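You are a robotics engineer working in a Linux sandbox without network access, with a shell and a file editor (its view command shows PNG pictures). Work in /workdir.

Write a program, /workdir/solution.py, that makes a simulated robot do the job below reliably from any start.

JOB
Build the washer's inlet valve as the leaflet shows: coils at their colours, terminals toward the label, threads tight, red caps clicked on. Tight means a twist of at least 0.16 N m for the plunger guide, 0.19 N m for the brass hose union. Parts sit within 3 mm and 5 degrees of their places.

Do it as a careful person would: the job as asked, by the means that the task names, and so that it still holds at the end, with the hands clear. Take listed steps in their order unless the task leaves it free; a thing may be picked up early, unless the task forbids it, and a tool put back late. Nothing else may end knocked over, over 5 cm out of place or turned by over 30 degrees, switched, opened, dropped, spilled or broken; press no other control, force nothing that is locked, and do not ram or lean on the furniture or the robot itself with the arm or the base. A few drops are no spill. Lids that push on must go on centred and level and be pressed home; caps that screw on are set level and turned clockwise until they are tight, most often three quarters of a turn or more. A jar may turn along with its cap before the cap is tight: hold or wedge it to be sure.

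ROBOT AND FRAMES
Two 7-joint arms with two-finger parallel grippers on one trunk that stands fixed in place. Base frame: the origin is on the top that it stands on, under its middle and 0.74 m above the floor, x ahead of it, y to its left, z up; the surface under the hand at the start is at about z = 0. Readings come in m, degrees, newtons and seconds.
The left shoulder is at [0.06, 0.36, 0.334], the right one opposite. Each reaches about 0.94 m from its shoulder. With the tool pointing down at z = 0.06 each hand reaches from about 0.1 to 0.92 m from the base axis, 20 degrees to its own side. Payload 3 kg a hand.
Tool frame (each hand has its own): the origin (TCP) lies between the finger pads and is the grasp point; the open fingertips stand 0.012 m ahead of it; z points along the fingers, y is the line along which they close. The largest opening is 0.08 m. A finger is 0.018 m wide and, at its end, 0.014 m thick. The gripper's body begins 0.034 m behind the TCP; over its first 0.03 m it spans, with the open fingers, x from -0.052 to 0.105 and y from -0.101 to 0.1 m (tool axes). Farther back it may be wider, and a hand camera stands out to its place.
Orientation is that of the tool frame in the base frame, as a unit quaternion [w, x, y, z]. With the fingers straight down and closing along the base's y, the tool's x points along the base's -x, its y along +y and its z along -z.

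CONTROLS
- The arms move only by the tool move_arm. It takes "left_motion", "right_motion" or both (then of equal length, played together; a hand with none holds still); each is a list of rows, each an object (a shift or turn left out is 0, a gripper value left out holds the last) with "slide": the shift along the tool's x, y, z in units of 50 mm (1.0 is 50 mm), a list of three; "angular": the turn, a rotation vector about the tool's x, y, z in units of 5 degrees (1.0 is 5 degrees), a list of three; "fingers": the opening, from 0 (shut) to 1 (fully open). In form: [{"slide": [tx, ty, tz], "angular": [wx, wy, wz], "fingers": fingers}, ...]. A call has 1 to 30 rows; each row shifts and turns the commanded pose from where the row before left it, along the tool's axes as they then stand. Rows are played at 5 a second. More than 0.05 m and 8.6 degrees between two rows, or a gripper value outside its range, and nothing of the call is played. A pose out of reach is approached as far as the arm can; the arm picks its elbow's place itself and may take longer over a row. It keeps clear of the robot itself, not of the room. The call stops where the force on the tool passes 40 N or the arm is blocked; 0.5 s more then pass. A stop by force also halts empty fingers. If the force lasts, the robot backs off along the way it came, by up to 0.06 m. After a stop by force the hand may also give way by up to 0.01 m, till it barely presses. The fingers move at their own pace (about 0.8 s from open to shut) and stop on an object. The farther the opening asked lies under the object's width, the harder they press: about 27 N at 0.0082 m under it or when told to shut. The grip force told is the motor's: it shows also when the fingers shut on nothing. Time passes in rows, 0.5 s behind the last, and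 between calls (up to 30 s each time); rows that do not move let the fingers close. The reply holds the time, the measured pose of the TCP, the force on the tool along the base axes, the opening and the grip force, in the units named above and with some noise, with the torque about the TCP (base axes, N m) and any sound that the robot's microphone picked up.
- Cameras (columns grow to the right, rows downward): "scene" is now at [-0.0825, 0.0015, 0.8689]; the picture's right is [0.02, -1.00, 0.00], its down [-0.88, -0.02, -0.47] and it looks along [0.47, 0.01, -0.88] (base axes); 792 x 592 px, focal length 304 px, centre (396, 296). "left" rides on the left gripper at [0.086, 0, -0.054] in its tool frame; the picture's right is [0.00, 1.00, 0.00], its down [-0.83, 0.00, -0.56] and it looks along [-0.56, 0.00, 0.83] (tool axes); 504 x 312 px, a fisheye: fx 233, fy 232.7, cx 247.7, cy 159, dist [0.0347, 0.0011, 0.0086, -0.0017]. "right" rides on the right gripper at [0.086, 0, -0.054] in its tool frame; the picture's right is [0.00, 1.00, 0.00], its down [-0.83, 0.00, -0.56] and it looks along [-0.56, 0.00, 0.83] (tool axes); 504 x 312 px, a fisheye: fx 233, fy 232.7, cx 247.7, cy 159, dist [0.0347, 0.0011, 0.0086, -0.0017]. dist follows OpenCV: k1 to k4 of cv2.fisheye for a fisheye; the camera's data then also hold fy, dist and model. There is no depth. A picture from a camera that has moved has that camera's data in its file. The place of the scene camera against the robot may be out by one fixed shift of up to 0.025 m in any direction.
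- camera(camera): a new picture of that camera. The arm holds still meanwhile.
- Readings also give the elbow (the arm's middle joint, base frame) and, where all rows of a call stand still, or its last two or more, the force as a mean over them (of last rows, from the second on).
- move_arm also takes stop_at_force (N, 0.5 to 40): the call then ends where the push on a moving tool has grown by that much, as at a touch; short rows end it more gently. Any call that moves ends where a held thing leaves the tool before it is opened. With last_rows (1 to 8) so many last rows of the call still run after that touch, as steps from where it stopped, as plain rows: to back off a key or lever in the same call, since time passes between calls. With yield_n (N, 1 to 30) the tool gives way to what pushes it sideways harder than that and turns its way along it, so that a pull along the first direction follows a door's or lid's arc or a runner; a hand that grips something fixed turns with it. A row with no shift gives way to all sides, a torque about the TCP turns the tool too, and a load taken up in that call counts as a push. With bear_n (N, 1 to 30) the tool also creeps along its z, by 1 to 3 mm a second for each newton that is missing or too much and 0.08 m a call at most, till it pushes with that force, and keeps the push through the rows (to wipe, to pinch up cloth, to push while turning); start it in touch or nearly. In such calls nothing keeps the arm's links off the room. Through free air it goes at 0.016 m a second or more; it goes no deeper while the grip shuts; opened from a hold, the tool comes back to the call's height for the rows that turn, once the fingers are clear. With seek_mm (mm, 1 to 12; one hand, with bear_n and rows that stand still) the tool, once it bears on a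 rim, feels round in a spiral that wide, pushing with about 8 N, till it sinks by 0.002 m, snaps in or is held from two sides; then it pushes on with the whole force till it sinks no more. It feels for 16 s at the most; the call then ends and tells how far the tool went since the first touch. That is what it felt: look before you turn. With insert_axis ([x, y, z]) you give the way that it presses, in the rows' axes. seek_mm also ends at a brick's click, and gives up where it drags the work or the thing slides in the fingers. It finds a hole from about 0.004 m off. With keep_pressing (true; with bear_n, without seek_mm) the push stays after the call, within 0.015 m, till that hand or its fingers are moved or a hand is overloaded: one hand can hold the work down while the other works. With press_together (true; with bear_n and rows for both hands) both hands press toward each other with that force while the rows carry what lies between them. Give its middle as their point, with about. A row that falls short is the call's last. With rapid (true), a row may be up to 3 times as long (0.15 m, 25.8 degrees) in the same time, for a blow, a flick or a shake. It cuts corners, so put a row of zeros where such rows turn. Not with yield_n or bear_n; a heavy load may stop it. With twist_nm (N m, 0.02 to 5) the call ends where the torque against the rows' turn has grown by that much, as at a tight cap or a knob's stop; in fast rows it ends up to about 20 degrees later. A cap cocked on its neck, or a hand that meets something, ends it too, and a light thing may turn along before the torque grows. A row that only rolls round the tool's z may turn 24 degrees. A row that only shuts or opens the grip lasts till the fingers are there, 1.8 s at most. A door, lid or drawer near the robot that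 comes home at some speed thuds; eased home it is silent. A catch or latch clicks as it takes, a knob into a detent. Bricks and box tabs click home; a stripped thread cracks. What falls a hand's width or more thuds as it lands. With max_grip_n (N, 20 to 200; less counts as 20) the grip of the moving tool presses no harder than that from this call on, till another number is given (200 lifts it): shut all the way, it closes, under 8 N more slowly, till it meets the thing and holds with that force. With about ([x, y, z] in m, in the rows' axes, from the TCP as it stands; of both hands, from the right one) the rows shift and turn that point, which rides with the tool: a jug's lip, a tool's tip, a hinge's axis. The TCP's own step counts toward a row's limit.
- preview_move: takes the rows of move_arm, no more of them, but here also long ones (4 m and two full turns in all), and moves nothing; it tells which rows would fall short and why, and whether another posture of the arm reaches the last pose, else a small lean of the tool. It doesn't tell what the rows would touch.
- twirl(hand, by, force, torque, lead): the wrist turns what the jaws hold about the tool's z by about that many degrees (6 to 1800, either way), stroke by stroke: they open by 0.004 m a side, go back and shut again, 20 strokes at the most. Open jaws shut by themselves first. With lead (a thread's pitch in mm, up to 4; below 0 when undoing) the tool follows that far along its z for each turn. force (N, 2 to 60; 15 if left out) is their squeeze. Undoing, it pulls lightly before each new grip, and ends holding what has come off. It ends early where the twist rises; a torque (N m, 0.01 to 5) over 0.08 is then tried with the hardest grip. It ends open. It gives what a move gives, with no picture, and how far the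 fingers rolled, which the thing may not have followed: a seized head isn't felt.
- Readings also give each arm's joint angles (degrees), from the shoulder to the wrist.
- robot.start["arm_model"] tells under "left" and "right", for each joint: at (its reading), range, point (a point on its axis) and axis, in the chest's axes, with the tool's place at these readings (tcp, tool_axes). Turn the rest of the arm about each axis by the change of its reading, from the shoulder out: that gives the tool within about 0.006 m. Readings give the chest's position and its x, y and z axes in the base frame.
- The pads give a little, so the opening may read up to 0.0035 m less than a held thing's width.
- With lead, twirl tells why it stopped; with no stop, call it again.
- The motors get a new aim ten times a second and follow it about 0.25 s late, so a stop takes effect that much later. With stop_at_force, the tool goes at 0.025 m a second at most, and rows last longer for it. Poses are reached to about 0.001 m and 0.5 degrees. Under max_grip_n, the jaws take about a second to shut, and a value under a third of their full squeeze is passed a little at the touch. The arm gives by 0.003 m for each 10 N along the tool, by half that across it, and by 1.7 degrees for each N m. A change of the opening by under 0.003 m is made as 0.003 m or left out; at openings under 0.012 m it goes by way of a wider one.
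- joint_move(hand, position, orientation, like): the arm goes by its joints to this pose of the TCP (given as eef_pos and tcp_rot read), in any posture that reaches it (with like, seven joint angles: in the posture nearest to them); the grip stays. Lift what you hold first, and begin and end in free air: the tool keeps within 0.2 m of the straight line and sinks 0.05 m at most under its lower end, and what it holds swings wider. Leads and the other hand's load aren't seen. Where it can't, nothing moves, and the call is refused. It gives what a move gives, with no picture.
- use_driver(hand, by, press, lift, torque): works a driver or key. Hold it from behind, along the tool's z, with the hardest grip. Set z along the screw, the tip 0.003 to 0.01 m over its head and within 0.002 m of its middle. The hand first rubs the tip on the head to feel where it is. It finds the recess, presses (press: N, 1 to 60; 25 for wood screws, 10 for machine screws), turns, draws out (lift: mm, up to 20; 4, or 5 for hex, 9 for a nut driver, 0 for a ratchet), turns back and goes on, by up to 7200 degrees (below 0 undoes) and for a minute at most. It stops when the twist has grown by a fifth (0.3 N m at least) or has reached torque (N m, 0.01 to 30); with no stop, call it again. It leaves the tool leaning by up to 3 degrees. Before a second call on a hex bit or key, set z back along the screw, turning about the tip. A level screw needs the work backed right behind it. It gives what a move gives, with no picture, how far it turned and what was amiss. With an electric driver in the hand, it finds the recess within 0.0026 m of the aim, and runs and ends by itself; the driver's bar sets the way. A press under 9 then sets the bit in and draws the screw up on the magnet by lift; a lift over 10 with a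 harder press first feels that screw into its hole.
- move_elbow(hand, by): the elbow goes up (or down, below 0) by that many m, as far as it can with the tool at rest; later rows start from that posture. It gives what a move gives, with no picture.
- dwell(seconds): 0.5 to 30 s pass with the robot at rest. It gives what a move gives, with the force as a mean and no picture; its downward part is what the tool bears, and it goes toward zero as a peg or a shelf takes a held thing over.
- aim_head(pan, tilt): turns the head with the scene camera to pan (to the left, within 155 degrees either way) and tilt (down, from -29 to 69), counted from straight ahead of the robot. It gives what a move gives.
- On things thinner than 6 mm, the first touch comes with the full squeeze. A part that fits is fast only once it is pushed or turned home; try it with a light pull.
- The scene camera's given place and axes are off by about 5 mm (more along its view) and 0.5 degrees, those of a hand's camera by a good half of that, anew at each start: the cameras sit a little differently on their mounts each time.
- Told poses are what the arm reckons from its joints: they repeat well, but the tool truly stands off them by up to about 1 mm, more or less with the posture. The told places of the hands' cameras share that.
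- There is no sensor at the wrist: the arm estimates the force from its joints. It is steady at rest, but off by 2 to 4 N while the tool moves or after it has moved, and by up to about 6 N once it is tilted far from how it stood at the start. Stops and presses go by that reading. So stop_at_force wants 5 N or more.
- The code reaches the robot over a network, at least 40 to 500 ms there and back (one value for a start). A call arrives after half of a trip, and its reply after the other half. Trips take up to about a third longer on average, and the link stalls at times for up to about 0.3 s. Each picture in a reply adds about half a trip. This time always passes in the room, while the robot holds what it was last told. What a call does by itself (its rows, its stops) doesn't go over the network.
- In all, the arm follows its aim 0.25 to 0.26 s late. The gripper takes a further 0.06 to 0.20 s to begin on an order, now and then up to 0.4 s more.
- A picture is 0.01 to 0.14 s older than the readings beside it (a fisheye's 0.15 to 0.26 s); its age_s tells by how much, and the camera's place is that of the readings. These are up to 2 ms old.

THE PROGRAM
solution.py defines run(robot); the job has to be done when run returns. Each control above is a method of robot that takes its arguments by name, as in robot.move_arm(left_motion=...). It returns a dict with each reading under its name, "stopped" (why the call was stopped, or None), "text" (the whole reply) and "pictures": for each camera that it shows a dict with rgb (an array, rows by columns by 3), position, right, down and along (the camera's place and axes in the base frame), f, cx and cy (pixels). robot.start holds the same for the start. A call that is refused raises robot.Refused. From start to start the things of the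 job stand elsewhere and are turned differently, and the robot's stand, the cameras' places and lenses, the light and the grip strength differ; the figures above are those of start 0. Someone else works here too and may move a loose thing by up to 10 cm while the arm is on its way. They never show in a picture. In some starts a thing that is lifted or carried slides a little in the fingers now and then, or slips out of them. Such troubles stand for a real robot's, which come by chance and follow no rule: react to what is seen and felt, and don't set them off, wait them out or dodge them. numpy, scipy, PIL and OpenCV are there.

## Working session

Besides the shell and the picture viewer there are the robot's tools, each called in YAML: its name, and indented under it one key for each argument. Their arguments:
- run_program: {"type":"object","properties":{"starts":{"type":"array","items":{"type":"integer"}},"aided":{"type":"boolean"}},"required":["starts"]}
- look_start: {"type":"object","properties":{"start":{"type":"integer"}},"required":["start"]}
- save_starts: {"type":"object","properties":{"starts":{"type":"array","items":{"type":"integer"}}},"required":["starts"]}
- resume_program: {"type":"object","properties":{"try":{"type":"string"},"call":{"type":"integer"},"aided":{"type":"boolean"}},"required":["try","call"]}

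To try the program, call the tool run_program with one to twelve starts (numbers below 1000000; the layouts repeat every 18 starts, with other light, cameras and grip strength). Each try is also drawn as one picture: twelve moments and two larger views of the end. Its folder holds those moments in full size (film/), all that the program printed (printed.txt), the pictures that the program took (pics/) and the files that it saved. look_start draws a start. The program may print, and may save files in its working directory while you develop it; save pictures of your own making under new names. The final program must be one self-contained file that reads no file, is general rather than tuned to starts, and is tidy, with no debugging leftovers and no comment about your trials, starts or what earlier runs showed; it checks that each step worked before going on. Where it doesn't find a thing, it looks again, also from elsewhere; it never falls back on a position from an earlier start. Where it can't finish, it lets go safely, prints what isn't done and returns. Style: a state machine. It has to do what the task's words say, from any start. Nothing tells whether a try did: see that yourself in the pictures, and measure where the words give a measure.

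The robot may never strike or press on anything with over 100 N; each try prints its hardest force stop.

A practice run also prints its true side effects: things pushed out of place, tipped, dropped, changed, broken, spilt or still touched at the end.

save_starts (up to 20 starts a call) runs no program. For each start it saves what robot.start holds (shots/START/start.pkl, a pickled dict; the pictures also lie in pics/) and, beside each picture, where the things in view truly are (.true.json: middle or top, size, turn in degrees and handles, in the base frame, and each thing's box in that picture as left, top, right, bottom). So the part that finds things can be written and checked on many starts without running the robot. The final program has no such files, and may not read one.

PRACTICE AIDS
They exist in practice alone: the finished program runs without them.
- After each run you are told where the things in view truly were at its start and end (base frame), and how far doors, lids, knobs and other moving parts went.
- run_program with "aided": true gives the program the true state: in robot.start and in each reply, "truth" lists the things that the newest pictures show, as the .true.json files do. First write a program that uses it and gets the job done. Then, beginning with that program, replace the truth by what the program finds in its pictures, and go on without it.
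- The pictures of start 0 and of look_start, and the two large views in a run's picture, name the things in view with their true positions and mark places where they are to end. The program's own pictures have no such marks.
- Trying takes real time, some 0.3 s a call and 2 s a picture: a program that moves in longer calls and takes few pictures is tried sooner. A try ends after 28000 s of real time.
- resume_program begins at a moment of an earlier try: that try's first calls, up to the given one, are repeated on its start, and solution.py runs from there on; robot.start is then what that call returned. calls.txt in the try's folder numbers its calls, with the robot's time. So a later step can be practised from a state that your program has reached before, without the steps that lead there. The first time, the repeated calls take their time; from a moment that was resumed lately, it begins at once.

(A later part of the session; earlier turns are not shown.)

run_program:
  starts: [1,8,15,10]

```text
start 1: the program ran to its end; ended at 461 s after 240 calls; force stops 0; side effects: none; picture: runs/030_start1/film.png
truly, at the start (base frame, m): rubber diaphragm middle [0.168, 0.264, 0.011], turned 99.0 degrees; steel plunger middle [0.199, 0.202, 0.021], turned 99.0 degrees; blue coil middle [0.271, -0.294, 0.017], turned -94.0 degrees; rubber diaphragm middle [0.213, 0.271, 0.011], turned 99.0 degrees; steel plunger middle [0.248, 0.21, 0.021], turned 99.0 degrees; yellow coil middle [0.345, -0.308, 0.017], turned -108.0 degrees; rubber diaphragm middle [0.259, 0.278, 0.011], turned 99.0 degrees; steel plunger middle [0.297, 0.218, 0.021], turned 99.0 degrees; green coil middle [0.196, -0.278, 0.017], turned -98.0 degrees; clamp bar middle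 [0.461, 0.012, 0.017], turned -90.0 degrees; flow limiter middle [0.311, 0.287, 0.017], turned 99.0 degrees; mesh strainer middle [0.366, 0.229, 0.015], turned 99.0 degrees; plunger guide middle [0.206, -0.213, 0.033], turned 78.0 degrees; plunger guide middle [0.271, -0.226, 0.033], turned 78.0 degrees; plunger guide middle [0.335, -0.24, 0.033], turned 78.0 degrees; push cap middle [0.402, -0.254, 0.012], turned 78.0 degrees
truly, at the end (base frame, m): rubber diaphragm middle [0.365, -0.058, 0.053], turned 96.0 degrees; steel plunger middle [0.199, 0.201, 0.021], turned 103.0 degrees; blue coil middle [0.271, -0.294, 0.017], turned -94.0 degrees; rubber diaphragm middle [0.364, 0.0, 0.053], turned 77.0 degrees; steel plunger middle [0.364, 0.0, 0.068], turned 98.0 degrees; yellow coil middle [0.345, -0.308, 0.017], turned -108.0 degrees; rubber diaphragm middle [0.365, 0.058, 0.053], turned 146.0 degrees; steel plunger middle [0.365, 0.057, 0.068], turned 98.0 degrees; green coil middle [0.196, -0.278, 0.017], turned -98.0 degrees; clamp bar middle [0.179, 0.021, 0.003], turned -60.0 degrees; flow limiter middle [0.312, 0.287, 0.017], turned 99.0 degrees; mesh strainer middle [0.367, 0.229, 0.015], turned 99.0 degrees; plunger guide middle [0.206, -0.213, 0.033], turned 78.0 degrees; plunger guide middle [0.271, -0.226, 0.033], turned 78.0 degrees; plunger guide middle [0.335, -0.24, 0.033], turned 78.0 degrees; push cap middle [0.402, -0.254, 0.012], turned 78.0 degrees
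LOCATE: the diaphragm is no longer where it was
GRASP: the plunger is not seen in the fingers
Not done: plunger, plunger guide, plunger guide, plunger guide, blue coil, yellow coil, green coil, clamp bar, red cap, red cap, flow limiter, strainer, hose union

start 8: the program ran to its end; ended at 330 s after 172 calls; force stops 0; side effects: none; picture: runs/030_start8/film.png
truly, at the start (base frame, m): rubber diaphragm middle [0.226, 0.308, 0.011], turned 86.0 degrees; steel plunger middle [0.241, 0.24, 0.021], turned 86.0 degrees; blue coil middle [0.242, -0.26, 0.017], turned -87.0 degrees; rubber diaphragm middle [0.272, 0.304, 0.011], turned 86.0 degrees; steel plunger middle [0.291, 0.237, 0.021], turned 86.0 degrees; yellow coil middle [0.317, -0.265, 0.017], turned -101.0 degrees; rubber diaphragm middle [0.317, 0.301, 0.011], turned 86.0 degrees; steel plunger middle [0.341, 0.233, 0.021], turned 86.0 degrees; green coil middle [0.166, -0.253, 0.017], turned -91.0 degrees; clamp bar middle [0.466, 0.015, 0.017], turned -96.0 degrees; flow limiter middle [0.37, 0.298, 0.017], turned 86.0 degrees; mesh strainer middle [0.411, 0.229, 0.015], turned 86.0 degrees; plunger guide middle [0.168, -0.187, 0.033], turned 85.0 degrees; plunger guide middle [0.234, -0.193, 0.033], turned 85.0 degrees; plunger guide middle [0.3, -0.199, 0.033], turned 85.0 degrees; push cap middle [0.367, -0.205, 0.012], turned 85.0 degrees
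truly, at the end (base frame, m): rubber diaphragm middle [0.365, -0.057, 0.053], turned 100.0 degrees; steel plunger middle [0.241, 0.241, 0.021], turned 86.0 degrees; blue coil middle [0.242, -0.26, 0.017], turned -87.0 degrees; rubber diaphragm middle [0.366, 0.0, 0.053], turned 116.0 degrees; steel plunger middle [0.291, 0.237, 0.021], turned 86.0 degrees; yellow coil middle [0.317, -0.265, 0.017], turned -101.0 degrees; rubber diaphragm middle [0.365, 0.058, 0.053], turned 84.0 degrees; steel plunger middle [0.34, 0.234, 0.021], turned 84.0 degrees; green coil middle [0.166, -0.253, 0.017], turned -91.0 degrees; clamp bar middle [0.203, 0.033, 0.003], turned -75.0 degrees; flow limiter middle [0.37, 0.298, 0.017], turned 86.0 degrees; mesh strainer middle [0.411, 0.229, 0.015], turned 86.0 degrees; plunger guide middle [0.168, -0.187, 0.033], turned 85.0 degrees; plunger guide middle [0.234, -0.193, 0.033], turned 85.0 degrees; plunger guide middle [0.3, -0.199, 0.033], turned 85.0 degrees; push cap middle [0.367, -0.205, 0.012], turned 85.0 degrees
GRASP: the plunger is not seen in the fingers
Not done: plunger, plunger, plunger, plunger guide, plunger guide, plunger guide, blue coil, yellow coil, green coil, clamp bar, red cap, red cap, flow limiter, strainer, hose union

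start 15: the program ran to its end; ended at 311 s after 155 calls; force stops 0; side effects: none; picture: runs/030_start15/film.png
truly, at the start (base frame, m): rubber diaphragm middle [0.227, -0.205, 0.011], turned 80.0 degrees; steel plunger middle [0.235, -0.273, 0.021], turned 80.0 degrees; blue coil middle [0.245, -0.776, 0.017], turned -84.0 degrees; rubber diaphragm middle [0.272, -0.213, 0.011], turned 80.0 degrees; steel plunger middle [0.284, -0.282, 0.021], turned 80.0 degrees; yellow coil middle [0.321, -0.777, 0.017], turned -98.0 degrees; rubber diaphragm middle [0.318, -0.221, 0.011], turned 80.0 degrees; steel plunger middle [0.333, -0.291, 0.021], turned 80.0 degrees; green coil middle [0.169, -0.773, 0.017], turned -88.0 degrees; clamp bar middle [0.471, -0.526, 0.017], turned -92.0 degrees; flow limiter middle [0.37, -0.23, 0.017], turned 80.0 degrees; mesh strainer middle [0.402, -0.303, 0.015], turned 80.0 degrees; plunger guide middle [0.167, -0.707, 0.033], turned 88.0 degrees; plunger guide middle [0.233, -0.709, 0.033], turned 88.0 degrees; plunger guide middle [0.299, -0.712, 0.033], turned 88.0 degrees; push cap middle [0.367, -0.714, 0.012], turned 88.0 degrees
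truly, at the end (base frame, m): rubber diaphragm middle [0.365, -0.558, 0.053], turned 81.0 degrees; steel plunger middle [0.235, -0.273, 0.021], turned 80.0 degrees; blue coil middle [0.245, -0.776, 0.017], turned -84.0 degrees; rubber diaphragm middle [0.366, -0.5, 0.053], turned 81.0 degrees; steel plunger middle [0.284, -0.282, 0.021], turned 80.0 degrees; yellow coil middle [0.321, -0.777, 0.017], turned -98.0 degrees; rubber diaphragm middle [0.365, -0.442, 0.053], turned 30.0 degrees; steel plunger middle [0.333, -0.291, 0.021], turned 79.0 degrees; green coil middle [0.169, -0.773, 0.017], turned -88.0 degrees; clamp bar middle [0.214, -0.864, 0.003], turned 0.0 degrees; flow limiter middle [0.37, -0.23, 0.017], turned 80.0 degrees; mesh strainer middle [0.402, -0.303, 0.015], turned 80.0 degrees; plunger guide middle [0.167, -0.707, 0.033], turned 88.0 degrees; plunger guide middle [0.233, -0.709, 0.033], turned 88.0 degrees; plunger guide middle [0.299, -0.712, 0.033], turned 88.0 degrees; push cap middle [0.367, -0.714, 0.012], turned 88.0 degrees
GRASP: the plunger is not seen in the fingers
Not done: plunger, plunger, plunger, plunger guide, plunger guide, plunger guide, blue coil, yellow coil, green coil, clamp bar, red cap, red cap, flow limiter, strainer, hose union

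start 10: the program ran to its end; ended at 898 s after 317 calls; force stops 1, the hardest at 40 N; side effects: none; picture: runs/030_start10/film.png
truly, at the start (base frame, m): rubber diaphragm middle [0.28, 0.349, 0.011], turned 91.0 degrees; steel plunger middle [0.301, 0.284, 0.021], turned 91.0 degrees; blue coil middle [0.276, -0.196, 0.017], turned -94.0 degrees; rubber diaphragm middle [0.326, 0.35, 0.011], turned 91.0 degrees; steel plunger middle [0.351, 0.284, 0.021], turned 91.0 degrees; yellow coil middle [0.35, -0.21, 0.017], turned -108.0 degrees; rubber diaphragm middle [0.372, 0.351, 0.011], turned 91.0 degrees; steel plunger middle [0.401, 0.285, 0.021], turned 91.0 degrees; green coil middle [0.201, -0.179, 0.017], turned -98.0 degrees; clamp bar middle [0.471, 0.073, 0.017], turned -99.0 degrees; flow limiter middle [0.425, 0.351, 0.017], turned 91.0 degrees; mesh strainer middle [0.471, 0.286, 0.015], turned 91.0 degrees; plunger guide middle [0.212, -0.115, 0.033], turned 78.0 degrees; plunger guide middle [0.276, -0.128, 0.033], turned 78.0 degrees; plunger guide middle [0.341, -0.142, 0.033], turned 78.0 degrees; push cap middle [0.407, -0.156, 0.012], turned 78.0 degrees
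truly, at the end (base frame, m): rubber diaphragm middle [0.365, 0.1, 0.053], turned 122.0 degrees; steel plunger middle [0.365, 0.041, 0.068], turned 91.0 degrees; blue coil middle [0.276, -0.196, 0.017], turned -94.0 degrees; rubber diaphragm middle [0.365, 0.042, 0.053], turned 77.0 degrees; steel plunger middle [0.365, 0.157, 0.068], turned 89.0 degrees; yellow coil middle [0.35, -0.21, 0.017], turned -108.0 degrees; rubber diaphragm middle [0.365, 0.158, 0.053], turned 20.0 degrees; steel plunger middle [0.365, 0.1, 0.068], turned 91.0 degrees; green coil middle [0.201, -0.179, 0.017], turned -98.0 degrees; clamp bar middle [0.179, 0.048, 0.003], turned -60.0 degrees; flow limiter middle [0.425, 0.352, 0.017], turned 91.0 degrees; mesh strainer middle [0.471, 0.286, 0.015], turned 91.0 degrees; plunger guide middle [0.212, -0.115, 0.033], turned 78.0 degrees; plunger guide middle [0.087, 0.08, 0.015], turned -159.0 degrees; plunger guide middle [0.365, 0.158, 0.071], turned 81.0 degrees; push cap middle [0.407, -0.156, 0.012], turned 78.0 degrees
GRASP: the diaphragm is not seen in the fingers
SCREW: the plunger guide does not come tight
INSERT: the plunger guide is not seen in the fingers
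FINISH: the right hand did not get where it was sent
Not done: plunger guide, plunger guide, plunger guide, blue coil, yellow coil, green coil, clamp bar, red cap, red cap, flow limiter, strainer, hose union
```

```bash
cd /workdir; wc -l w/src/*.py; cat w/build.sh; cat w/ed.py; cat w/src/a_head.py w/src/b_shape.py w/src/c_models.py
```

```text
   79 w/src/a_head.py
  153 w/src/b_shape.py
  116 w/src/c_models.py
  257 w/src/d_view.py
   85 w/src/e_room.py
  161 w/src/f_arm.py
   90 w/src/g_find.py
  203 w/src/h_bench.py
  357 w/src/i_job.py
   56 w/src/z_dbg.py
 1557 total
cd /workdir
if [ "$1" = final ]; then cat $(ls w/src/*.py | grep -v z_dbg) | grep -v '#DBG' > solution.py; exit; fi
cat w/src/*.py > w/sol.py
if [ "$1" = dev ]; then cp w/sol.py solution.py; elif [ -n "$1" ]; then cat w/sol.py $1 > solution.py; fi
import glob
def path(n): return glob.glob(f'/workdir/w/src/{n}_*.py')[0]
def sub(n,a,b):
    f=path(n);s=open(f).read()
    if s.count(a)!=1: print('FAILED',n,s.count(a),repr(a[:70]));return
    open(f,'w').write(s.replace(a,b))
def tail(n,a,b):
    f=path(n);s=open(f).read();open(f,'w').write(s[:s.index(a)]+b)
def between(n,a,z,b):
    f=path(n);s=open(f).read();i=s.index(a);j=s.index(z,i+1);open(f,'w').write(s[:i]+b+s[j:])
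"""Builds the washer's inlet valve. Lengths are in mm, angles in degrees, poses are 4 x 4 matrices."""
import contextlib
import functools
import itertools
from dataclasses import dataclass, replace
from enum import Enum, auto

import cv2
import numpy as np
from scipy.optimize import linear_sum_assignment
from scipy.spatial.transform import Rotation

UP = np.array([0.0, 0.0, 1.0])


# ---------------------------------------------------------------- poses

def turn(axis, angle):
    """The pose that turns by angle about the axis 'x', 'y' or 'z'."""
    i, j = {'x': (1, 2), 'y': (2, 0), 'z': (0, 1)}[axis]
    pose = np.eye(4)
    pose[i, i] = pose[j, j] = np.cos(np.radians(angle))
    pose[j, i] = np.sin(np.radians(angle))
    pose[i, j] = -pose[j, i]
    return pose


def shift(x=0.0, y=0.0, z=0.0):
    pose = np.eye(4)
    pose[:3, 3] = x, y, z
    return pose


def inverse(pose):
    back = np.eye(4)
    back[:3, :3] = pose[:3, :3].T
    back[:3, 3] = -pose[:3, :3].T @ pose[:3, 3]
    return back


def apply(pose, points):
    return np.asarray(points, float) @ pose[:3, :3].T + pose[:3, 3]


def nudge(step):
    """The pose of a shift step[:3] and a rotation vector step[3:]."""
    pose = shift(*step[:3])
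    pose[:3, :3] = Rotation.from_rotvec(np.radians(step[3:])).as_matrix()
    return pose


def rotation_vector(pose):
    return np.degrees(Rotation.from_matrix(pose[:3, :3]).as_rotvec())


def attitude(pose):
    return shift(*-pose[:3, 3]) @ pose


def lean(pose):
    """The angle between a pose's z and the vertical."""
    return np.degrees(np.arccos(np.clip(pose[2, 2], -1, 1)))


def heading(vector):
    return np.degrees(np.arctan2(vector[1], vector[0]))


def wrap(angle):
    return (angle + 180) % 360 - 180


def length(vectors):
    return np.sqrt(np.sum(np.square(vectors), axis=-1))


def apart(a, b):
    """The level distance between two poses."""
    return length(a[:2, 3] - b[:2, 3])


# ---------------------------------------------------------------- shapes

class Shape:
    """A rigid body made of cones and boxes, with the edges and paints that a camera sees of it."""

    def __init__(self, spacing=1.5):
        self.spacing = spacing
        self.cones, self.boxes, self.paints = [], [], []
        self.edges = np.zeros((0, 7))     # point, tangent, number of its curve
        self.skin = np.zeros((0, 4))      # point, number of its paint or -1

    def _edge(self, points, tangents):
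        number = self.edges[-1, 6] + 1 if len(self.edges) else 0
        rows = np.column_stack([points, np.broadcast_to(tangents, points.shape), np.full(len(points), number)])
        self.edges = np.vstack([self.edges, rows])

    def patch(self, points, paint):
        if paint and paint not in self.paints:
            self.paints.append(paint)
        points = np.reshape(points, (-1, 3))
        number = self.paints.index(paint) if paint else -1
        self.skin = np.vstack([self.skin, np.column_stack([points, np.full(len(points), number)])])
        return self

    @staticmethod
    def circle(radius, z, at, spacing):
        count = 4 * int(np.ceil(max(radius, 0.1) * np.pi / 2 / spacing))
        angle = (np.arange(count) + 0.5) * 2 * np.pi / count
        cos, sin = np.cos(angle), np.sin(angle)
        return (np.column_stack([at[0] + radius * cos, at[1] + radius * sin, np.full(count, z)]),
                np.column_stack([-sin, cos, 0 * cos]))

    def _between(self, low, high, spacing):
        count = max(1, int(round((high - low) / spacing)))
        return low + (np.arange(count) + 0.5) * (high - low) / count

    def ring(self, radius, z, at=(0, 0), paint=None):
        """A level circular edge, and the paint seen within it."""
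        self._edge(*self.circle(radius, z, at, min(self.spacing, radius / 2.5)))
        if paint:
            self.patch(self.circle(radius / 2, z, at, radius / 3)[0], paint)
        return self

    def line(self, start, end):
        start, end = np.array(start, float), np.array(end, float)
        size = length(end - start)
        self._edge(start + np.outer(self._between(0, size, self.spacing), end - start) / size, (end - start) / size)
        return self

    def frame(self, x, y, z, corner=0):
        """A level rectangle of edges, without its rounded corners."""
        for side in x:
            self.line((side, y[0] + corner, z), (side, y[1] - corner, z))
        for side in y:
            self.line((x[0] + corner, side, z), (x[1] - corner, side, z))
        return self

    def cone(self, radius, z, paint=None, at=(0, 0), rims=(0, 1)):
        """A solid of revolution between two heights; rims names the ends that show as edges."""
        radius = np.broadcast_to(radius, 2).astype(float)
        self.cones.append((*at, *radius, *z))
        for end in rims:
            self.ring(radius[end], z[end], at)
        for height in self._between(*z, 2.5 * self.spacing):
            self.patch(self.circle(np.interp(height, z, radius), height, at, 2.5 * self.spacing)[0], paint)
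        for end in (0, 1):
            self.patch(self.circle(radius[end], z[end], at, 2.5 * self.spacing)[0], None)
        return self

    def box(self, x, y, z, paint=None, corner=0, edges='top'):
        """A solid box; edges is None, 'top' or 'all'."""
        spans = np.array([x, y, z], float)
        self.boxes.append(spans)
        if edges:
            self.frame(x, y, z[1], corner)
        if edges == 'all':
            self.frame(x, y, z[0], corner)
            for u, v in itertools.product(x, y):
                self.line((u, v, z[0] + corner), (u, v, z[1] - corner))
        inner = [self._between(*span, 3 * self.spacing) for span in spans]
        for ends in itertools.product((False, True), repeat=3):
            if any(ends):
                grid = [span if end else steps for span, steps, end in zip(spans, inner, ends)]
                self.patch(list(itertools.product(*grid)), paint if sum(ends) == 1 else None)
        return self

    @property
    def middle(self):
        return (self.skin[:, :3].min(0) + self.skin[:, :3].max(0)) / 2

    def outline(self, eye):
        """All edges that may show from eye, the cones' silhouettes among them."""
        rows = [self.edges]
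        for number, (x, y, r0, r1, z0, z1) in enumerate(self.cones):
            slope = (r1 - r0) / (z1 - z0)
            away = np.hypot(eye[0] - x, eye[1] - y)
            share = (r0 + slope * (eye[2] - z0)) / max(away, 1e-6)
            if abs(share) < 1 and z1 - z0 >= 3:
                z = self._between(z0 + 0.5, z1 - 0.5, self.spacing)
                radius = r0 + slope * (z - z0)
                for side in (-1, 1):
                    angle = np.arctan2(eye[1] - y, eye[0] - x) + side * np.arccos(share)
                    cos, sin = np.cos(angle), np.sin(angle)
                    row = np.empty((len(z), 7))
                    row[:, 0], row[:, 1], row[:, 2] = x + radius * cos, y + radius * sin, z
                    row[:, 3:] = slope * cos, slope * sin, 1, -1 - number
                    rows.append(row)
        return np.vstack(rows)

    def hides(self, points, eye, swell=-0.35):
        """Which points lie behind or in the shape, swollen by so much, as seen from eye."""
        ray = eye - points
        ray = np.where(np.abs(ray) < 1e-9, 1e-9, ray)
        hidden = np.zeros(len(points), bool)
        for spans in self.boxes:
            a, b = (spans[:, 0] - swell - points) / ray, (spans[:, 1] + swell - points) / ray
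            hidden |= np.maximum(np.minimum(a, b).max(1), 0) < np.minimum(np.maximum(a, b).min(1), 1)
        level = np.sum(ray[:, :2] ** 2, axis=1)
        for x, y, r0, r1, z0, z1 in self.cones:
            a, b = (z0 - swell - points[:, 2]) / ray[:, 2], (z1 + swell - points[:, 2]) / ray[:, 2]
            first, last = np.maximum(np.minimum(a, b), 0), np.minimum(np.maximum(a, b), 1)
            dx, dy = points[:, 0] - x, points[:, 1] - y
            t = np.clip(-(dx * ray[:, 0] + dy * ray[:, 1]) / level, first, last)
            radius = r0 + (r1 - r0) * (points[:, 2] + t * ray[:, 2] - z0) / (z1 - z0)
            hidden |= (first < last) & (np.hypot(dx + t * ray[:, 0], dy + t * ray[:, 1]) < radius + swell)
        return hidden


@dataclass(eq=False)
class Thing:
    shape: Shape
    pose: np.ndarray

    @property
    def middle(self):
        return apply(self.pose, self.shape.middle)

    def hides(self, points, eye, swell=0.5):
        back = inverse(self.pose)
        return self.shape.hides(apply(back, points), apply(back, eye), swell)

    @property
    def skin(self):
        return apply(self.pose, self.shape.skin[:, :3])

    def solids(self):
        """The corners of each of its boxes and cones."""
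        solids = [list(itertools.product(*spans)) for spans in self.shape.boxes]
        solids += [np.vstack([Shape.circle(r0, z0, (x, y), 2)[0], Shape.circle(r1, z1, (x, y), 2)[0]])
                   for x, y, r0, r1, z0, z1 in self.shape.cones]
        return [apply(self.pose, solid) for solid in solids]


# ---------------------------------------------------------------- the valve and its parts

SEAT_Y = (58.0, 0.0, -58.0)
POST_Y = (102.0, -102.0)
INLET_X = -62.0
TRAY_FLOOR, TRAY_RIM, REST_TOP = 4.0, 13.0, 14.0
COLOURS = ('blue', 'yellow', 'green')


def disc(radius, z):
    return Shape.circle(radius, z, (0, 0), radius / 2)[0]


def valve_shape():
    """The valve's body on its board: the origin is on the bench under the middle seat, the label lies toward -x."""
    shape = Shape(2.0)
    shape.box((-97, 53), (-125, 125), (0, 11.5), 'dark', corner=5).frame((-97, 53), (-125, 125), 0, 5)
    shape.box((-94, -82.3), (-108.5, 108.5), (11, 12.3), 'light')
    shape.box((-18, 18), (-110, 110), (12, 37), 'light', edges=None)
    shape.box((-60, -18), (-12.5, 12.5), (12, 30), 'light', edges=None)
    shape.cone(13.5, (12, 52), 'light', (INLET_X, 0), rims=(1,)).ring(9.5, 52, (INLET_X, 0))
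    for y in SEAT_Y:
        shape.cone(12.7, (37, 50), 'light', (0, y)).ring(11, 50, (0, y))
        shape.box((18, 44), (y - 6, y + 6), (19, 31), edges=None)
    for y in POST_Y:
        shape.cone(5.6, (37, 89.5), 'light', (0, y)).cone(3.6, (89.5, 105), 'light', (0, y), rims=(1,))
    for x, y in itertools.product((-89.3, 45.2), (-117.4, 117.4)):
        shape.ring(4, 13, (x, y))
    return shape


def coil_shape(colour):
    """The origin is under the bore; the terminals point toward -x."""
    shape = Shape(1.5).box((-18, 18), (-18, 18), (0, 26), edges='all').ring(8.3, 26).patch(disc(14, 26), colour)
    shape.patch(list(itertools.product((18,), (-12, 0, 12), (8, 18))), colour)
    shape.patch(list(itertools.product((-6, 0, 6), (-18, 18), (10, 17))), 'dull')
    shape.box((-23, -18), (-11, 11), (6, 20), 'dark', edges=None)
    for y in (-5, 5):
        shape.box((-31, -23), (y - 0.5, y + 0.5), (11, 16), edges=None).patch([(x, y, 16) for x in (-26, -28, -30)], 'glint')
    return shape


def bar_shape():
    shape = Shape(2.0).box((-14.2, 14.2), (-112.2, 112.2), (0, 5))
    shape.patch(list(itertools.product((-11, 11), range(-105, 106, 10), (5,))), 'bright')
    for y in SEAT_Y:
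        shape.ring(8.3, 5, (0, y))
    for y in POST_Y:
        shape.ring(3.8, 5, (0, y))
    return shape


def tray_shape(x, y):
    """A tray that reaches so far from its middle."""
    shape = Shape(10.0).box((-x, x), (-y, y), (0, TRAY_FLOOR), edges=None)
    for side in (-1, 1):
        shape.box(sorted((side * x, side * (x - 8))), (-y, y), (0, TRAY_RIM), edges=None)
        shape.box((-x, x), sorted((side * y, side * (y - 8))), (0, TRAY_RIM), edges=None)
    return shape


@dataclass(eq=False)
class Kind:
    """How a kind of part looks, is held and goes on. Heights on the valve are those of its foot."""
    name: str
    shape: Shape
    least: float        # the lowest score that it is believed at
    width: float        # between the fingers
    tips: float         # the fingertips' height over its foot
    entry: float        # where it first meets the valve
    rest: float         # where it comes to rest
    home: float         # where it is when fastened
    sides: int = 0      # how many ways round the fingers can take it, 0 if it is round
    squeeze: float = 9  # how far under its width the fingers are told to shut

    @property
    def twins(self):
        return [turn('z', 360 * side / max(self.sides, 1)) for side in range(max(self.sides, 1))]


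@dataclass(eq=False)
class Part(Thing):
    kind: Kind


VALVE = valve_shape()
RESTS = Shape().box((-22, 22), (-88, -72), (0, REST_TOP)).box((-22, 22), (72, 88), (0, REST_TOP))
HOLDER = Shape().cone(8.5, (0, 10))

DIAPHRAGM = Kind('diaphragm', Shape(0.8).patch(disc(6.4, 14), 'bright').cone(10, (0, 2), rims=(1,))
                 .cone(7.75, (2, 14), rims=(1,)).ring(4.9, 14, paint='dark'), 0.25, 15.5, 6, 50, 46, 46, squeeze=3)
PLUNGER = Kind('plunger', Shape(0.8).cone(5, (0, 34), rims=(1,)).patch(disc(2.5, 34), 'bright'),
               0.18, 10, 22, 60, 51, 51)
GUIDE = Kind('plunger guide', Shape(1.2).cone(7.85, (21, 57), 'grey').patch(disc(12.5, 21), 'grey')
             .cone(17, (0, 21), 'dark'), 0.16, 15.7, 37, 85, 49, 42)
COILS = {colour: Kind(f'{colour} coil', coil_shape(colour), 0.2, 36, 22, 99, 63, 63, sides=4) for colour in COLOURS}
BAR = Kind('clamp bar', bar_shape(), 0.2, 28.4, 1, 105, 89, 89, sides=2)
CAP = Kind('red cap', Shape(0.8).cone(7.85, (0, 15), 'red').patch(disc(4, 15), 'red'), 0.2, 15.7, 4, 105, 94, 94)
LIMITER = Kind('flow limiter', Shape(0.8).cone(9.2, (0, 25), 'orange').ring(6.7, 25, paint='dark')
               .patch(disc(7.9, 25), 'orange'), 0.25, 18.3, 18.5, 52, 36, 36)
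STRAINER = Kind('strainer', Shape(0.8).cone(6, (0, 6), rims=()).cone(9.2, (6, 7.5), rims=(1,))
                .cone((7.5, 6), (7.5, 21), 'grey', rims=(1,)).patch(disc(3.5, 21), 'bright'), 0.2, 14, 11, 61, 55, 55)
UNION = Kind('hose union', Shape(1.2).cone(17.4, (0, 19), 'brass').cone(13, (19, 39), 'brass', rims=(1,))
             .cone((13, 6.8), (39, 43), 'brass', rims=()).cone(6.7, (43, 56), 'brass', rims=(1,)).ring(4.2, 56),
             0.22, 26, 27, 76, 46, 41)


def leaflet(colours):
    """The leaflet's steps, for the colours of the three seats. Each step is a list of parts at their places on the valve."""
    seats, inlet = [(0, y) for y in SEAT_Y], (INLET_X, 0)
    steps = [[(kind, seat) for seat in seats] for kind in (DIAPHRAGM, PLUNGER, GUIDE)]
    steps += [[(COILS[colour], seat) for colour, seat in zip(colours, seats)], [(BAR, (0, 0))], [(CAP, (0, y)) for y in POST_Y]]
    steps += [[(kind, inlet)] for kind in (LIMITER, STRAINER, UNION)]
    return [[Part(kind.shape, shift(*place, kind.home), kind) for kind, place in step] for step in steps]
```

```bash
cd /workdir; cat w/src/d_view.py w/src/e_room.py
```

```text
# ---------------------------------------------------------------- seeing

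def ramp(value, zero, one):
    return np.clip((value - zero) / (one - zero), 0, 1)


# The hue of each paint, its leeway, and the saturations between which it begins to count.
HUES = {'red': (-3, 16, 0.25, 0.5), 'orange': (-39, 14, 0.36, 0.55), 'brass': (-72, 11, 0.3, 0.48),
        'yellow': (-81, 12, 0.55, 0.85), 'green': (-148, 28, 0.12, 0.4), 'blue': (132, 28, 0.2, 0.45),
        'bench': (-60, 22, 0.04, 0.12), 'tray': (141, 35, 0.04, 0.1)}


class View:
    """A picture with its camera.

    mount is the camera's true pose in its told one, white is how it shows white; covers are things that block it."""

    def __init__(self, picture, mount=None, white=1.0, covers=()):
        axes = np.array([picture['right'], picture['down'], picture['along']], float).T
        self.told = shift(*np.array(picture['position']) * 1000)
        self.told[:3, :3] = Rotation.from_matrix(axes).as_matrix()
        self.remount(np.eye(4) if mount is None else mount)
        self.white, self.covers = white, list(covers)
        self.focal = np.array([picture['f'], picture.get('fy', picture['f'])])
        self.centre = np.array([picture['cx'], picture['cy']])
        self.dist = np.array(picture['dist']) if picture.get('model') == 'fisheye' else None
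        self.range = 1200 if self.dist is None else 200
        self.rgb = np.asarray(picture['rgb'])
        self.size = np.array(self.rgb.shape[1::-1])
        self._maps = {}

    def remount(self, mount):
        self.pose = self.told @ mount
        self.eye = self.pose[:3, 3]

    def rebalance(self, white):
        self.white, self._maps = white, {}

    def pixels(self, local):
        """Where points given in the camera's axes show."""
        off = np.hypot(local[..., 0], local[..., 1]) + 1e-9
        if self.dist is None:
            scale = 1 / np.maximum(local[..., 2], 1e-3)
        else:
            angle = np.arctan2(off, local[..., 2])
            scale = angle * (1 + angle ** 2 * np.polyval(self.dist[::-1], np.minimum(angle, 1.4) ** 2)) / off
        return local[..., :2] * scale[..., None] * self.focal + self.centre

    def project(self, points):
        return self.pixels((np.asarray(points, float) - self.eye) @ self.pose[:3, :3])

    def shows(self, pixels, border=3):
        inside = np.all((pixels >= border) & (pixels <= self.size - 1 - border), axis=-1)
        return inside if self.dist is None else inside & (length(pixels - self.centre) < 1.15 * self.focal[0])

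    def map(self, name):
        """A picture derived from this one: 'tone', 'grain' or the likeness to a paint."""
        if name not in self._maps:
            self._maps[name] = self._derive(name).astype(np.float32)
        return self._maps[name]

    def _derive(self, name):
        if name == 'rgb':
            return self.rgb
        if name == 'clear':
            mask = np.zeros(self.rgb.shape[:2], np.uint8)
            for corners in (solid for cover in self.covers for solid in cover.solids()):
                cv2.fillConvexPoly(mask, cv2.convexHull(np.round(self.project(corners)).astype(np.int32)), 1)
            return self.shows(np.dstack(np.indices(mask.shape)[::-1])) & (cv2.dilate(mask, np.ones((3, 3))) == 0)
        if name == 'tone':
            return np.log(cv2.GaussianBlur(self.rgb.astype(np.float32), (0, 0), 0.6) + 25)
        if name == 'grain':
            gx, gy = (cv2.Scharr(self.map('tone'), cv2.CV_32F, *order, scale=1 / 32) for order in ((1, 0), (0, 1)))
            xx, yy, xy = (cv2.GaussianBlur((a * b).mean(2), (0, 0), 0.6) for a, b in ((gx, gx), (gy, gy), (gx, gy)))
            return np.dstack([xx - yy, 2 * xy]) / (xx + yy + 0.025 ** 2)[..., None]
        if name == 'lighter':
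            tone = self.map('tone').mean(2)
            return tone - cv2.GaussianBlur(tone, (0, 0), 15)
        if name == 'light':
            return ramp(self.map('lighter'), -0.1, 0.25)
        if name == 'dark':
            return ramp(self.map('lighter'), 0.1, -0.25)
        if name == 'glint':
            red = self.map('tone')[..., 0]
            return ramp(cv2.dilate(red - cv2.medianBlur(red, 5), np.ones((3, 3))), 0.04, 0.15)
        if name == 'chroma':
            logs = np.log(cv2.GaussianBlur(self.rgb.astype(np.float32), (0, 0), 0.9) / self.white + 10)
            return logs[..., ::2] - logs[..., 1:2]
        chroma = self.map('chroma')
        if name == 'grey':
            return ramp(length(chroma - (-0.03, 0.05)), 0.16, 0.07)
        if name == 'dull':
            return ramp(length(chroma), 0.45, 0.25)
        if name == 'bright':
            return self.map('grey') * self.map('light')
        hue, leeway, pale, full = HUES[name]
        off = wrap(np.degrees(np.arctan2(chroma[..., 1], chroma[..., 0])) - hue)
        return ramp(np.abs(off), 1.6 * leeway, 0.6 * leeway) * ramp(length(chroma), pale, full)

    def sample(self, name, pixels):
        count = pixels.size // 2
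        table = np.zeros((count // 512 + 1, 512, 2), np.float32)
        table.reshape(-1, 2)[:count] = pixels.reshape(-1, 2)
        values = cv2.remap(self.map(name), table, None, cv2.INTER_LINEAR)
        return values.reshape(-1, *values.shape[2:])[:count].reshape(pixels.shape[:-1] + values.shape[2:])

    def visible(self, thing, rows, others=()):
        """The rows (points first) of a thing that show, with their pixels."""
        rows = rows[~thing.shape.hides(rows[:, :3], apply(inverse(thing.pose), self.eye))]
        for other in others:
            rows = rows[~other.hides(apply(thing.pose, rows[:, :3]), self.eye)]
        return rows, self.project(apply(thing.pose, rows[:, :3]))

    def edges(self, thing, others=()):
        """The visible edge rows of a thing, with their pixels and their normals in the picture."""
        rows, pixels = self.visible(thing, thing.shape.outline(apply(inverse(thing.pose), self.eye)), others)
        along = self.project(apply(thing.pose, rows[:, :3] + 0.1 * rows[:, 3:6])) - pixels
        return rows, pixels, along[:, ::-1] * (1, -1) / (length(along)[:, None] + 1e-9)

    def match(self, thing, others=(), offsets=np.zeros((1, 2))):
        """How well a thing's edges and paints agree with the picture when moved by each offset in pixels.

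        Gives the scores, from 0 to 1, and the share of the thing that the others and the covers leave in sight."""
        rows, pixels, normals = self.edges(thing, others)
        if len(rows) < 8:
            return np.zeros((2, len(offsets)))
        share = len(rows) / len(self.visible(thing, thing.shape.outline(apply(inverse(thing.pose), self.eye)))[0])

        def mean(name, at, factors=None):
            some = np.s_[::1 + len(at) // (40 if factors is None else 100)]
            spots = offsets[:, None] + at[some]
            values = self.sample(name, spots)
            values = values if factors is None else np.einsum('npk,pk->np', values, factors[some])
            clear = self.sample('clear', spots)
            return (values * clear).sum(1) / (clear.sum(1) + 1e-3), clear.mean(1)

        doubled = np.column_stack([normals[:, 0] ** 2 - normals[:, 1] ** 2, 2 * normals[:, 0] * normals[:, 1]])
        edge, clear = mean('grain', pixels, doubled)
        skin, spots = self.visible(thing, thing.shape.skin[thing.shape.skin[:, 3] >= 0], others)
        paints = [mean(thing.shape.paints[int(number)], spots[skin[:, 3] == number]) for number in np.unique(skin[:, 3])]
        paint = np.prod([0.1 + 0.9 * (1 - (1 - value) * (seen > 0.1)) for value, seen in paints], axis=0)
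        return np.maximum(edge, 0) * paint ** (1 / max(len(paints), 1)), share * clear

    def trace(self, thing, others, reach):
        """Pairs each edge point of a thing with the picture's edge within reach pixels across it.

        Gives the edge rows, the pixels found, the normals and a weight for each."""
        rows, pixels, normals = self.edges(thing, others)
        rows, pixels, normals = (array[self.shows(pixels)] for array in (rows, pixels, normals))
        if not len(rows):
            return rows, pixels, normals, np.zeros(0)
        steps = np.arange(-np.ceil(reach) - 1, np.ceil(reach) + 1.1, 0.5)
        across = pixels[:, None] + steps[:, None] * normals[:, None]
        along = 0.7 * normals[:, None, ::-1] * (1, -1)
        colour = sum(self.sample('rgb', across + side * along) for side in (-1, 0, 1)) / 3
        slope = length(colour[:, 2:] - colour[:, :-2])
        before, here, after = slope[:, :-2], slope[:, 1:-1], slope[:, 2:]
        offset = steps[2:-2] + 0.25 * np.clip((before - after) / np.minimum(before - 2 * here + after, -1e-6), -1, 1)
        contrast = here / (colour.mean((1, 2))[:, None] + 25)
        merit = np.sqrt(contrast) * np.exp(-(offset / reach) ** 2) * (here >= before) * (here >= after)
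        best = np.arange(len(rows)), merit.argmax(1)
        weight = (merit[best] > 0) * contrast[best] ** 2 / (contrast[best] ** 2 + 0.1 ** 2)
        return rows, pixels + offset[best][:, None] * normals, normals, weight


def fit(thing, views, spread, others=(), reaches=(3, 2, 1.2, 1.2), pivot=None, mount=None, seeds=None):
    """Moves a thing onto its edges in the views.

    spread tells how far it is likely to be off along and about the axes of pivot, or else of the base. With mount, the
    camera's mount is fitted too, and given back. seeds are the thing as each view alone shows it: the first edges are
    taken from them."""
    spread = np.concatenate([spread, [3, 3, 4, 0.4, 0.4, 0.4] if mount is not None else np.zeros(6)])
    free, step = np.flatnonzero(spread), np.zeros(12)
    start, pivot = thing.pose, shift(*thing.pose[:3, 3]) if pivot is None else pivot

    def place(step):
        thing.pose = pivot @ nudge(step[:6]) @ inverse(pivot) @ start
        if mount is not None:
            for view in views:
                view.remount(mount @ nudge(step[6:]))

    def errors(step):
        place(step)
        return np.concatenate([np.sum((view.project(apply(thing.pose, rows[:, :3])) - found) * normals, axis=1)
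                               for view, (rows, found, normals, _) in zip(views, traces)])

    for reach in reaches:
        traces = [view.trace(seed, [*others, *view.covers], 1.5 if seeds else reach)
                  for view, seed in zip(views, seeds or itertools.repeat(thing))]
        seeds = None
        weight = np.concatenate([trace[3] for trace in traces])
        error = errors(step)
        slopes = np.column_stack([(errors(step + 0.01 * np.eye(12)[k]) - error) / 0.01 for k in free])
        change = np.zeros(len(free))
        for _ in range(6):
            weighted = slopes.T * weight / (1 + ((error + slopes @ change) / (0.5 * reach)) ** 2)
            change = -np.linalg.solve(weighted @ slopes + np.diag(spread[free] ** -2.0),
                                      weighted @ error + step[free] / spread[free] ** 2)
        step[free] += change
        place(step)
    return None if mount is None else mount @ nudge(step[6:])


def grid(low, high, step):
    """Level points between two corners."""
    return np.dstack(np.meshgrid(*(np.arange(a, b + step / 2, step) for a, b in zip(low, high)), 0.0)).reshape(-1, 3)


def scan(views, shape, turned, places, others=()):
    """Scores a shape that is turned so at each of the places. Near views count for more."""
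    total, weights = np.zeros((2, len(places)))
    middle = apply(turned, shape.middle)
    painted = apply(turned, shape.skin[shape.skin[:, 3] == 0, :3])
    for view in views:
        pixels, distance = view.project(places + middle), length(places + middle - view.eye)
        seen = np.flatnonzero(view.shows(pixels, 6) & (distance < 2 * view.range))
        if not len(seen):
            continue
        probes = view.project(places[seen, None] + painted[np.linspace(0, len(painted) - 1, 6).astype(int)])
        likely = seen[view.sample(shape.paints[0], probes).max(1) > 0.2]
        score, sight = np.zeros((2, len(places)))
        sight[seen] = view.sample('clear', probes).mean(1)
        cells = np.floor((pixels[likely] - pixels[seen].mean(0)) / 24 + 0.5) @ (1, 1000)
        for cell in np.unique(cells):
            group = likely[cells == cell]
            centre = places[group].mean(0)
            score[group], sight[group] = view.match(Thing(shape, shift(*centre) @ turned), others,
                                                    pixels[group] - view.project(centre + middle))
        weight = sight ** 2 * (distance / view.range) ** -3
        total += weight * score
        weights += weight
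    return total / (weights + 0.05)


def rate(views, thing, others=()):
    """How well the views show a thing where it is."""
    return scan(views, thing.shape, attitude(thing.pose), thing.pose[None, :3, 3], others)[0]


def spot(views, shape, attitudes, places, count=1, others=(), twins=(np.eye(4),)):
    """The likeliest poses of a shape that stands at one of the places, as pairs of a score and a thing.

    twins are the turns of the shape that leave it looking nearly the same."""
    scores = np.array([scan(views, shape, turned, places, others) for turned in attitudes])
    found = []
    while len(found) < count and scores.size and scores.max() > 0:
        which, where = np.unravel_index(scores.argmax(), scores.shape)
        things = [Thing(shape, shift(*places[where]) @ attitudes[which] @ twin) for twin in twins]
        middle = things[0].middle
        near = [view for view in views if view.shows(view.project(middle)) and length(middle - view.eye) < 2 * view.range]
        for thing in things:
            fit(thing, near, [1.5, 1.5, 0, 0, 0, 6 * (len(attitudes) > 1)], others, (2.5, 1.5, 1.2))
        found.append(max(((rate(near, thing, others), thing) for thing in things), key=lambda pair: pair[0]))
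        scores[:, length(places - places[where]) < 12] = 0
    return sorted(found, key=lambda pair: -pair[0])


# ---------------------------------------------------------------- room to move

DOWN = turn('y', 180)
LENS = np.array([86.0, 0.0, -54.0])
GAZE = np.array([-0.46, 0.0, 0.88])      # toward the middle of what the hand's camera sees past the fingers
TALLEST = 270.0


def tool_pose(point, yaw=0.0, tilt=0.0):
    """The tool pointing down; a positive tilt swings the fingers toward the side of the hand's camera."""
    return shift(*point) @ turn('z', yaw) @ turn('y', tilt) @ DOWN


def viewpoint(target, distance, yaw, tilt):
    pose = tool_pose((0, 0, 0), yaw, tilt)
    return shift(*target - apply(pose, LENS + distance * GAZE)) @ pose


def fingers_shape(opening):
    shape = Shape(1.0)
    for side in (-1, 1):
        for inner, outer, z in ((0, 14.5, (3, 12)), (0, 17, (-5, 3)), (5, 21.5, (-14, -5)), (8, 27, (-34, -14))):
            shape.box((-9, 9), sorted(side * (opening / 2 + np.array([inner, outer]))), z, edges=None)
    return shape


def palm_shape():
    shape = Shape(2.0)
    for x, y, z in (((-20, 20), 102, (-60, -34)), ((-30, 30), 102, (-110, -60)), ((-52, -20), 18, (-90, -45)),
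                    ((70, 105), 13, (-80, -46)), ((20, 80), 9, (-100, -66))):
        shape.box(x, (-y, y), z, edges=None)
    return shape.cone(52, (-200, -110), rims=())


PALM = palm_shape().skin[:, :3]


@functools.lru_cache(maxsize=None)
def finger_points(opening):
    return fingers_shape(opening).skin[:, :3]


class Relief:
    """The height of the ground and of the things on it, on a grid of 1 mm."""
    ORIGIN, SIZE = np.array([-20, -1050]), (800, 2100)
    GROWTH = np.ones((3, 3), np.uint8), cv2.getStructuringElement(cv2.MORPH_CROSS, (3, 3))

    def __init__(self, ground, things):
        self.grids = [(10 * np.broadcast_to(ground, self.SIZE)).astype(np.int16)]
        for corners in (solid for thing in things for solid in thing.solids()):
            cells = np.round((corners[:, :2] - self.ORIGIN)[:, ::-1] * 16).astype(np.int32)
            low = np.maximum(cells.min(0) // 16, 0)
            high = np.maximum(cells.max(0) // 16 + 2, 0)
            window = self.grids[0][low[1]:high[1], low[0]:high[0]]
            if window.size:
                raised = np.zeros(window.shape, np.int16)
                cv2.fillConvexPoly(raised, cv2.convexHull(cells - 16 * low), int(10 * corners[:, 2].max()), shift=4)
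                np.maximum(window, raised, out=window)

    @classmethod
    def points(cls, step):
        """The middles of cells of that size, on the bench."""
        x, y = np.mgrid[:cls.SIZE[0]:step, :cls.SIZE[1]:step] + (step - 1) / 2
        return np.dstack([x + cls.ORIGIN[0], y + cls.ORIGIN[1], 0 * x])

    def height(self, points, margin=0):
        """The greatest height within margin of each point."""
        while len(self.grids) <= margin:
            self.grids.append(cv2.dilate(self.grids[-1], self.GROWTH[len(self.grids) % 2]))
        cells = np.clip(np.round(points[..., :2] - self.ORIGIN).astype(int), 0, np.array(self.SIZE) - 1)
        return self.grids[margin][cells[..., 0], cells[..., 1]] / 10

    def gap(self, points, margin=0):
        """How far the points could sink before one of them touches."""
        return np.min(points[..., 2] - self.height(points, margin))

    def room(self, pose, opening):
        """From 0 where the hand would touch something to 6 where it has plenty of room."""
        palm, fingers = apply(pose, PALM), apply(pose, finger_points(opening))
        for margin in range(6):
            if self.gap(fingers, margin) < 0.3 or self.gap(palm, 2 + 2 * margin) < 2 + margin:
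                return margin
        return 6
```

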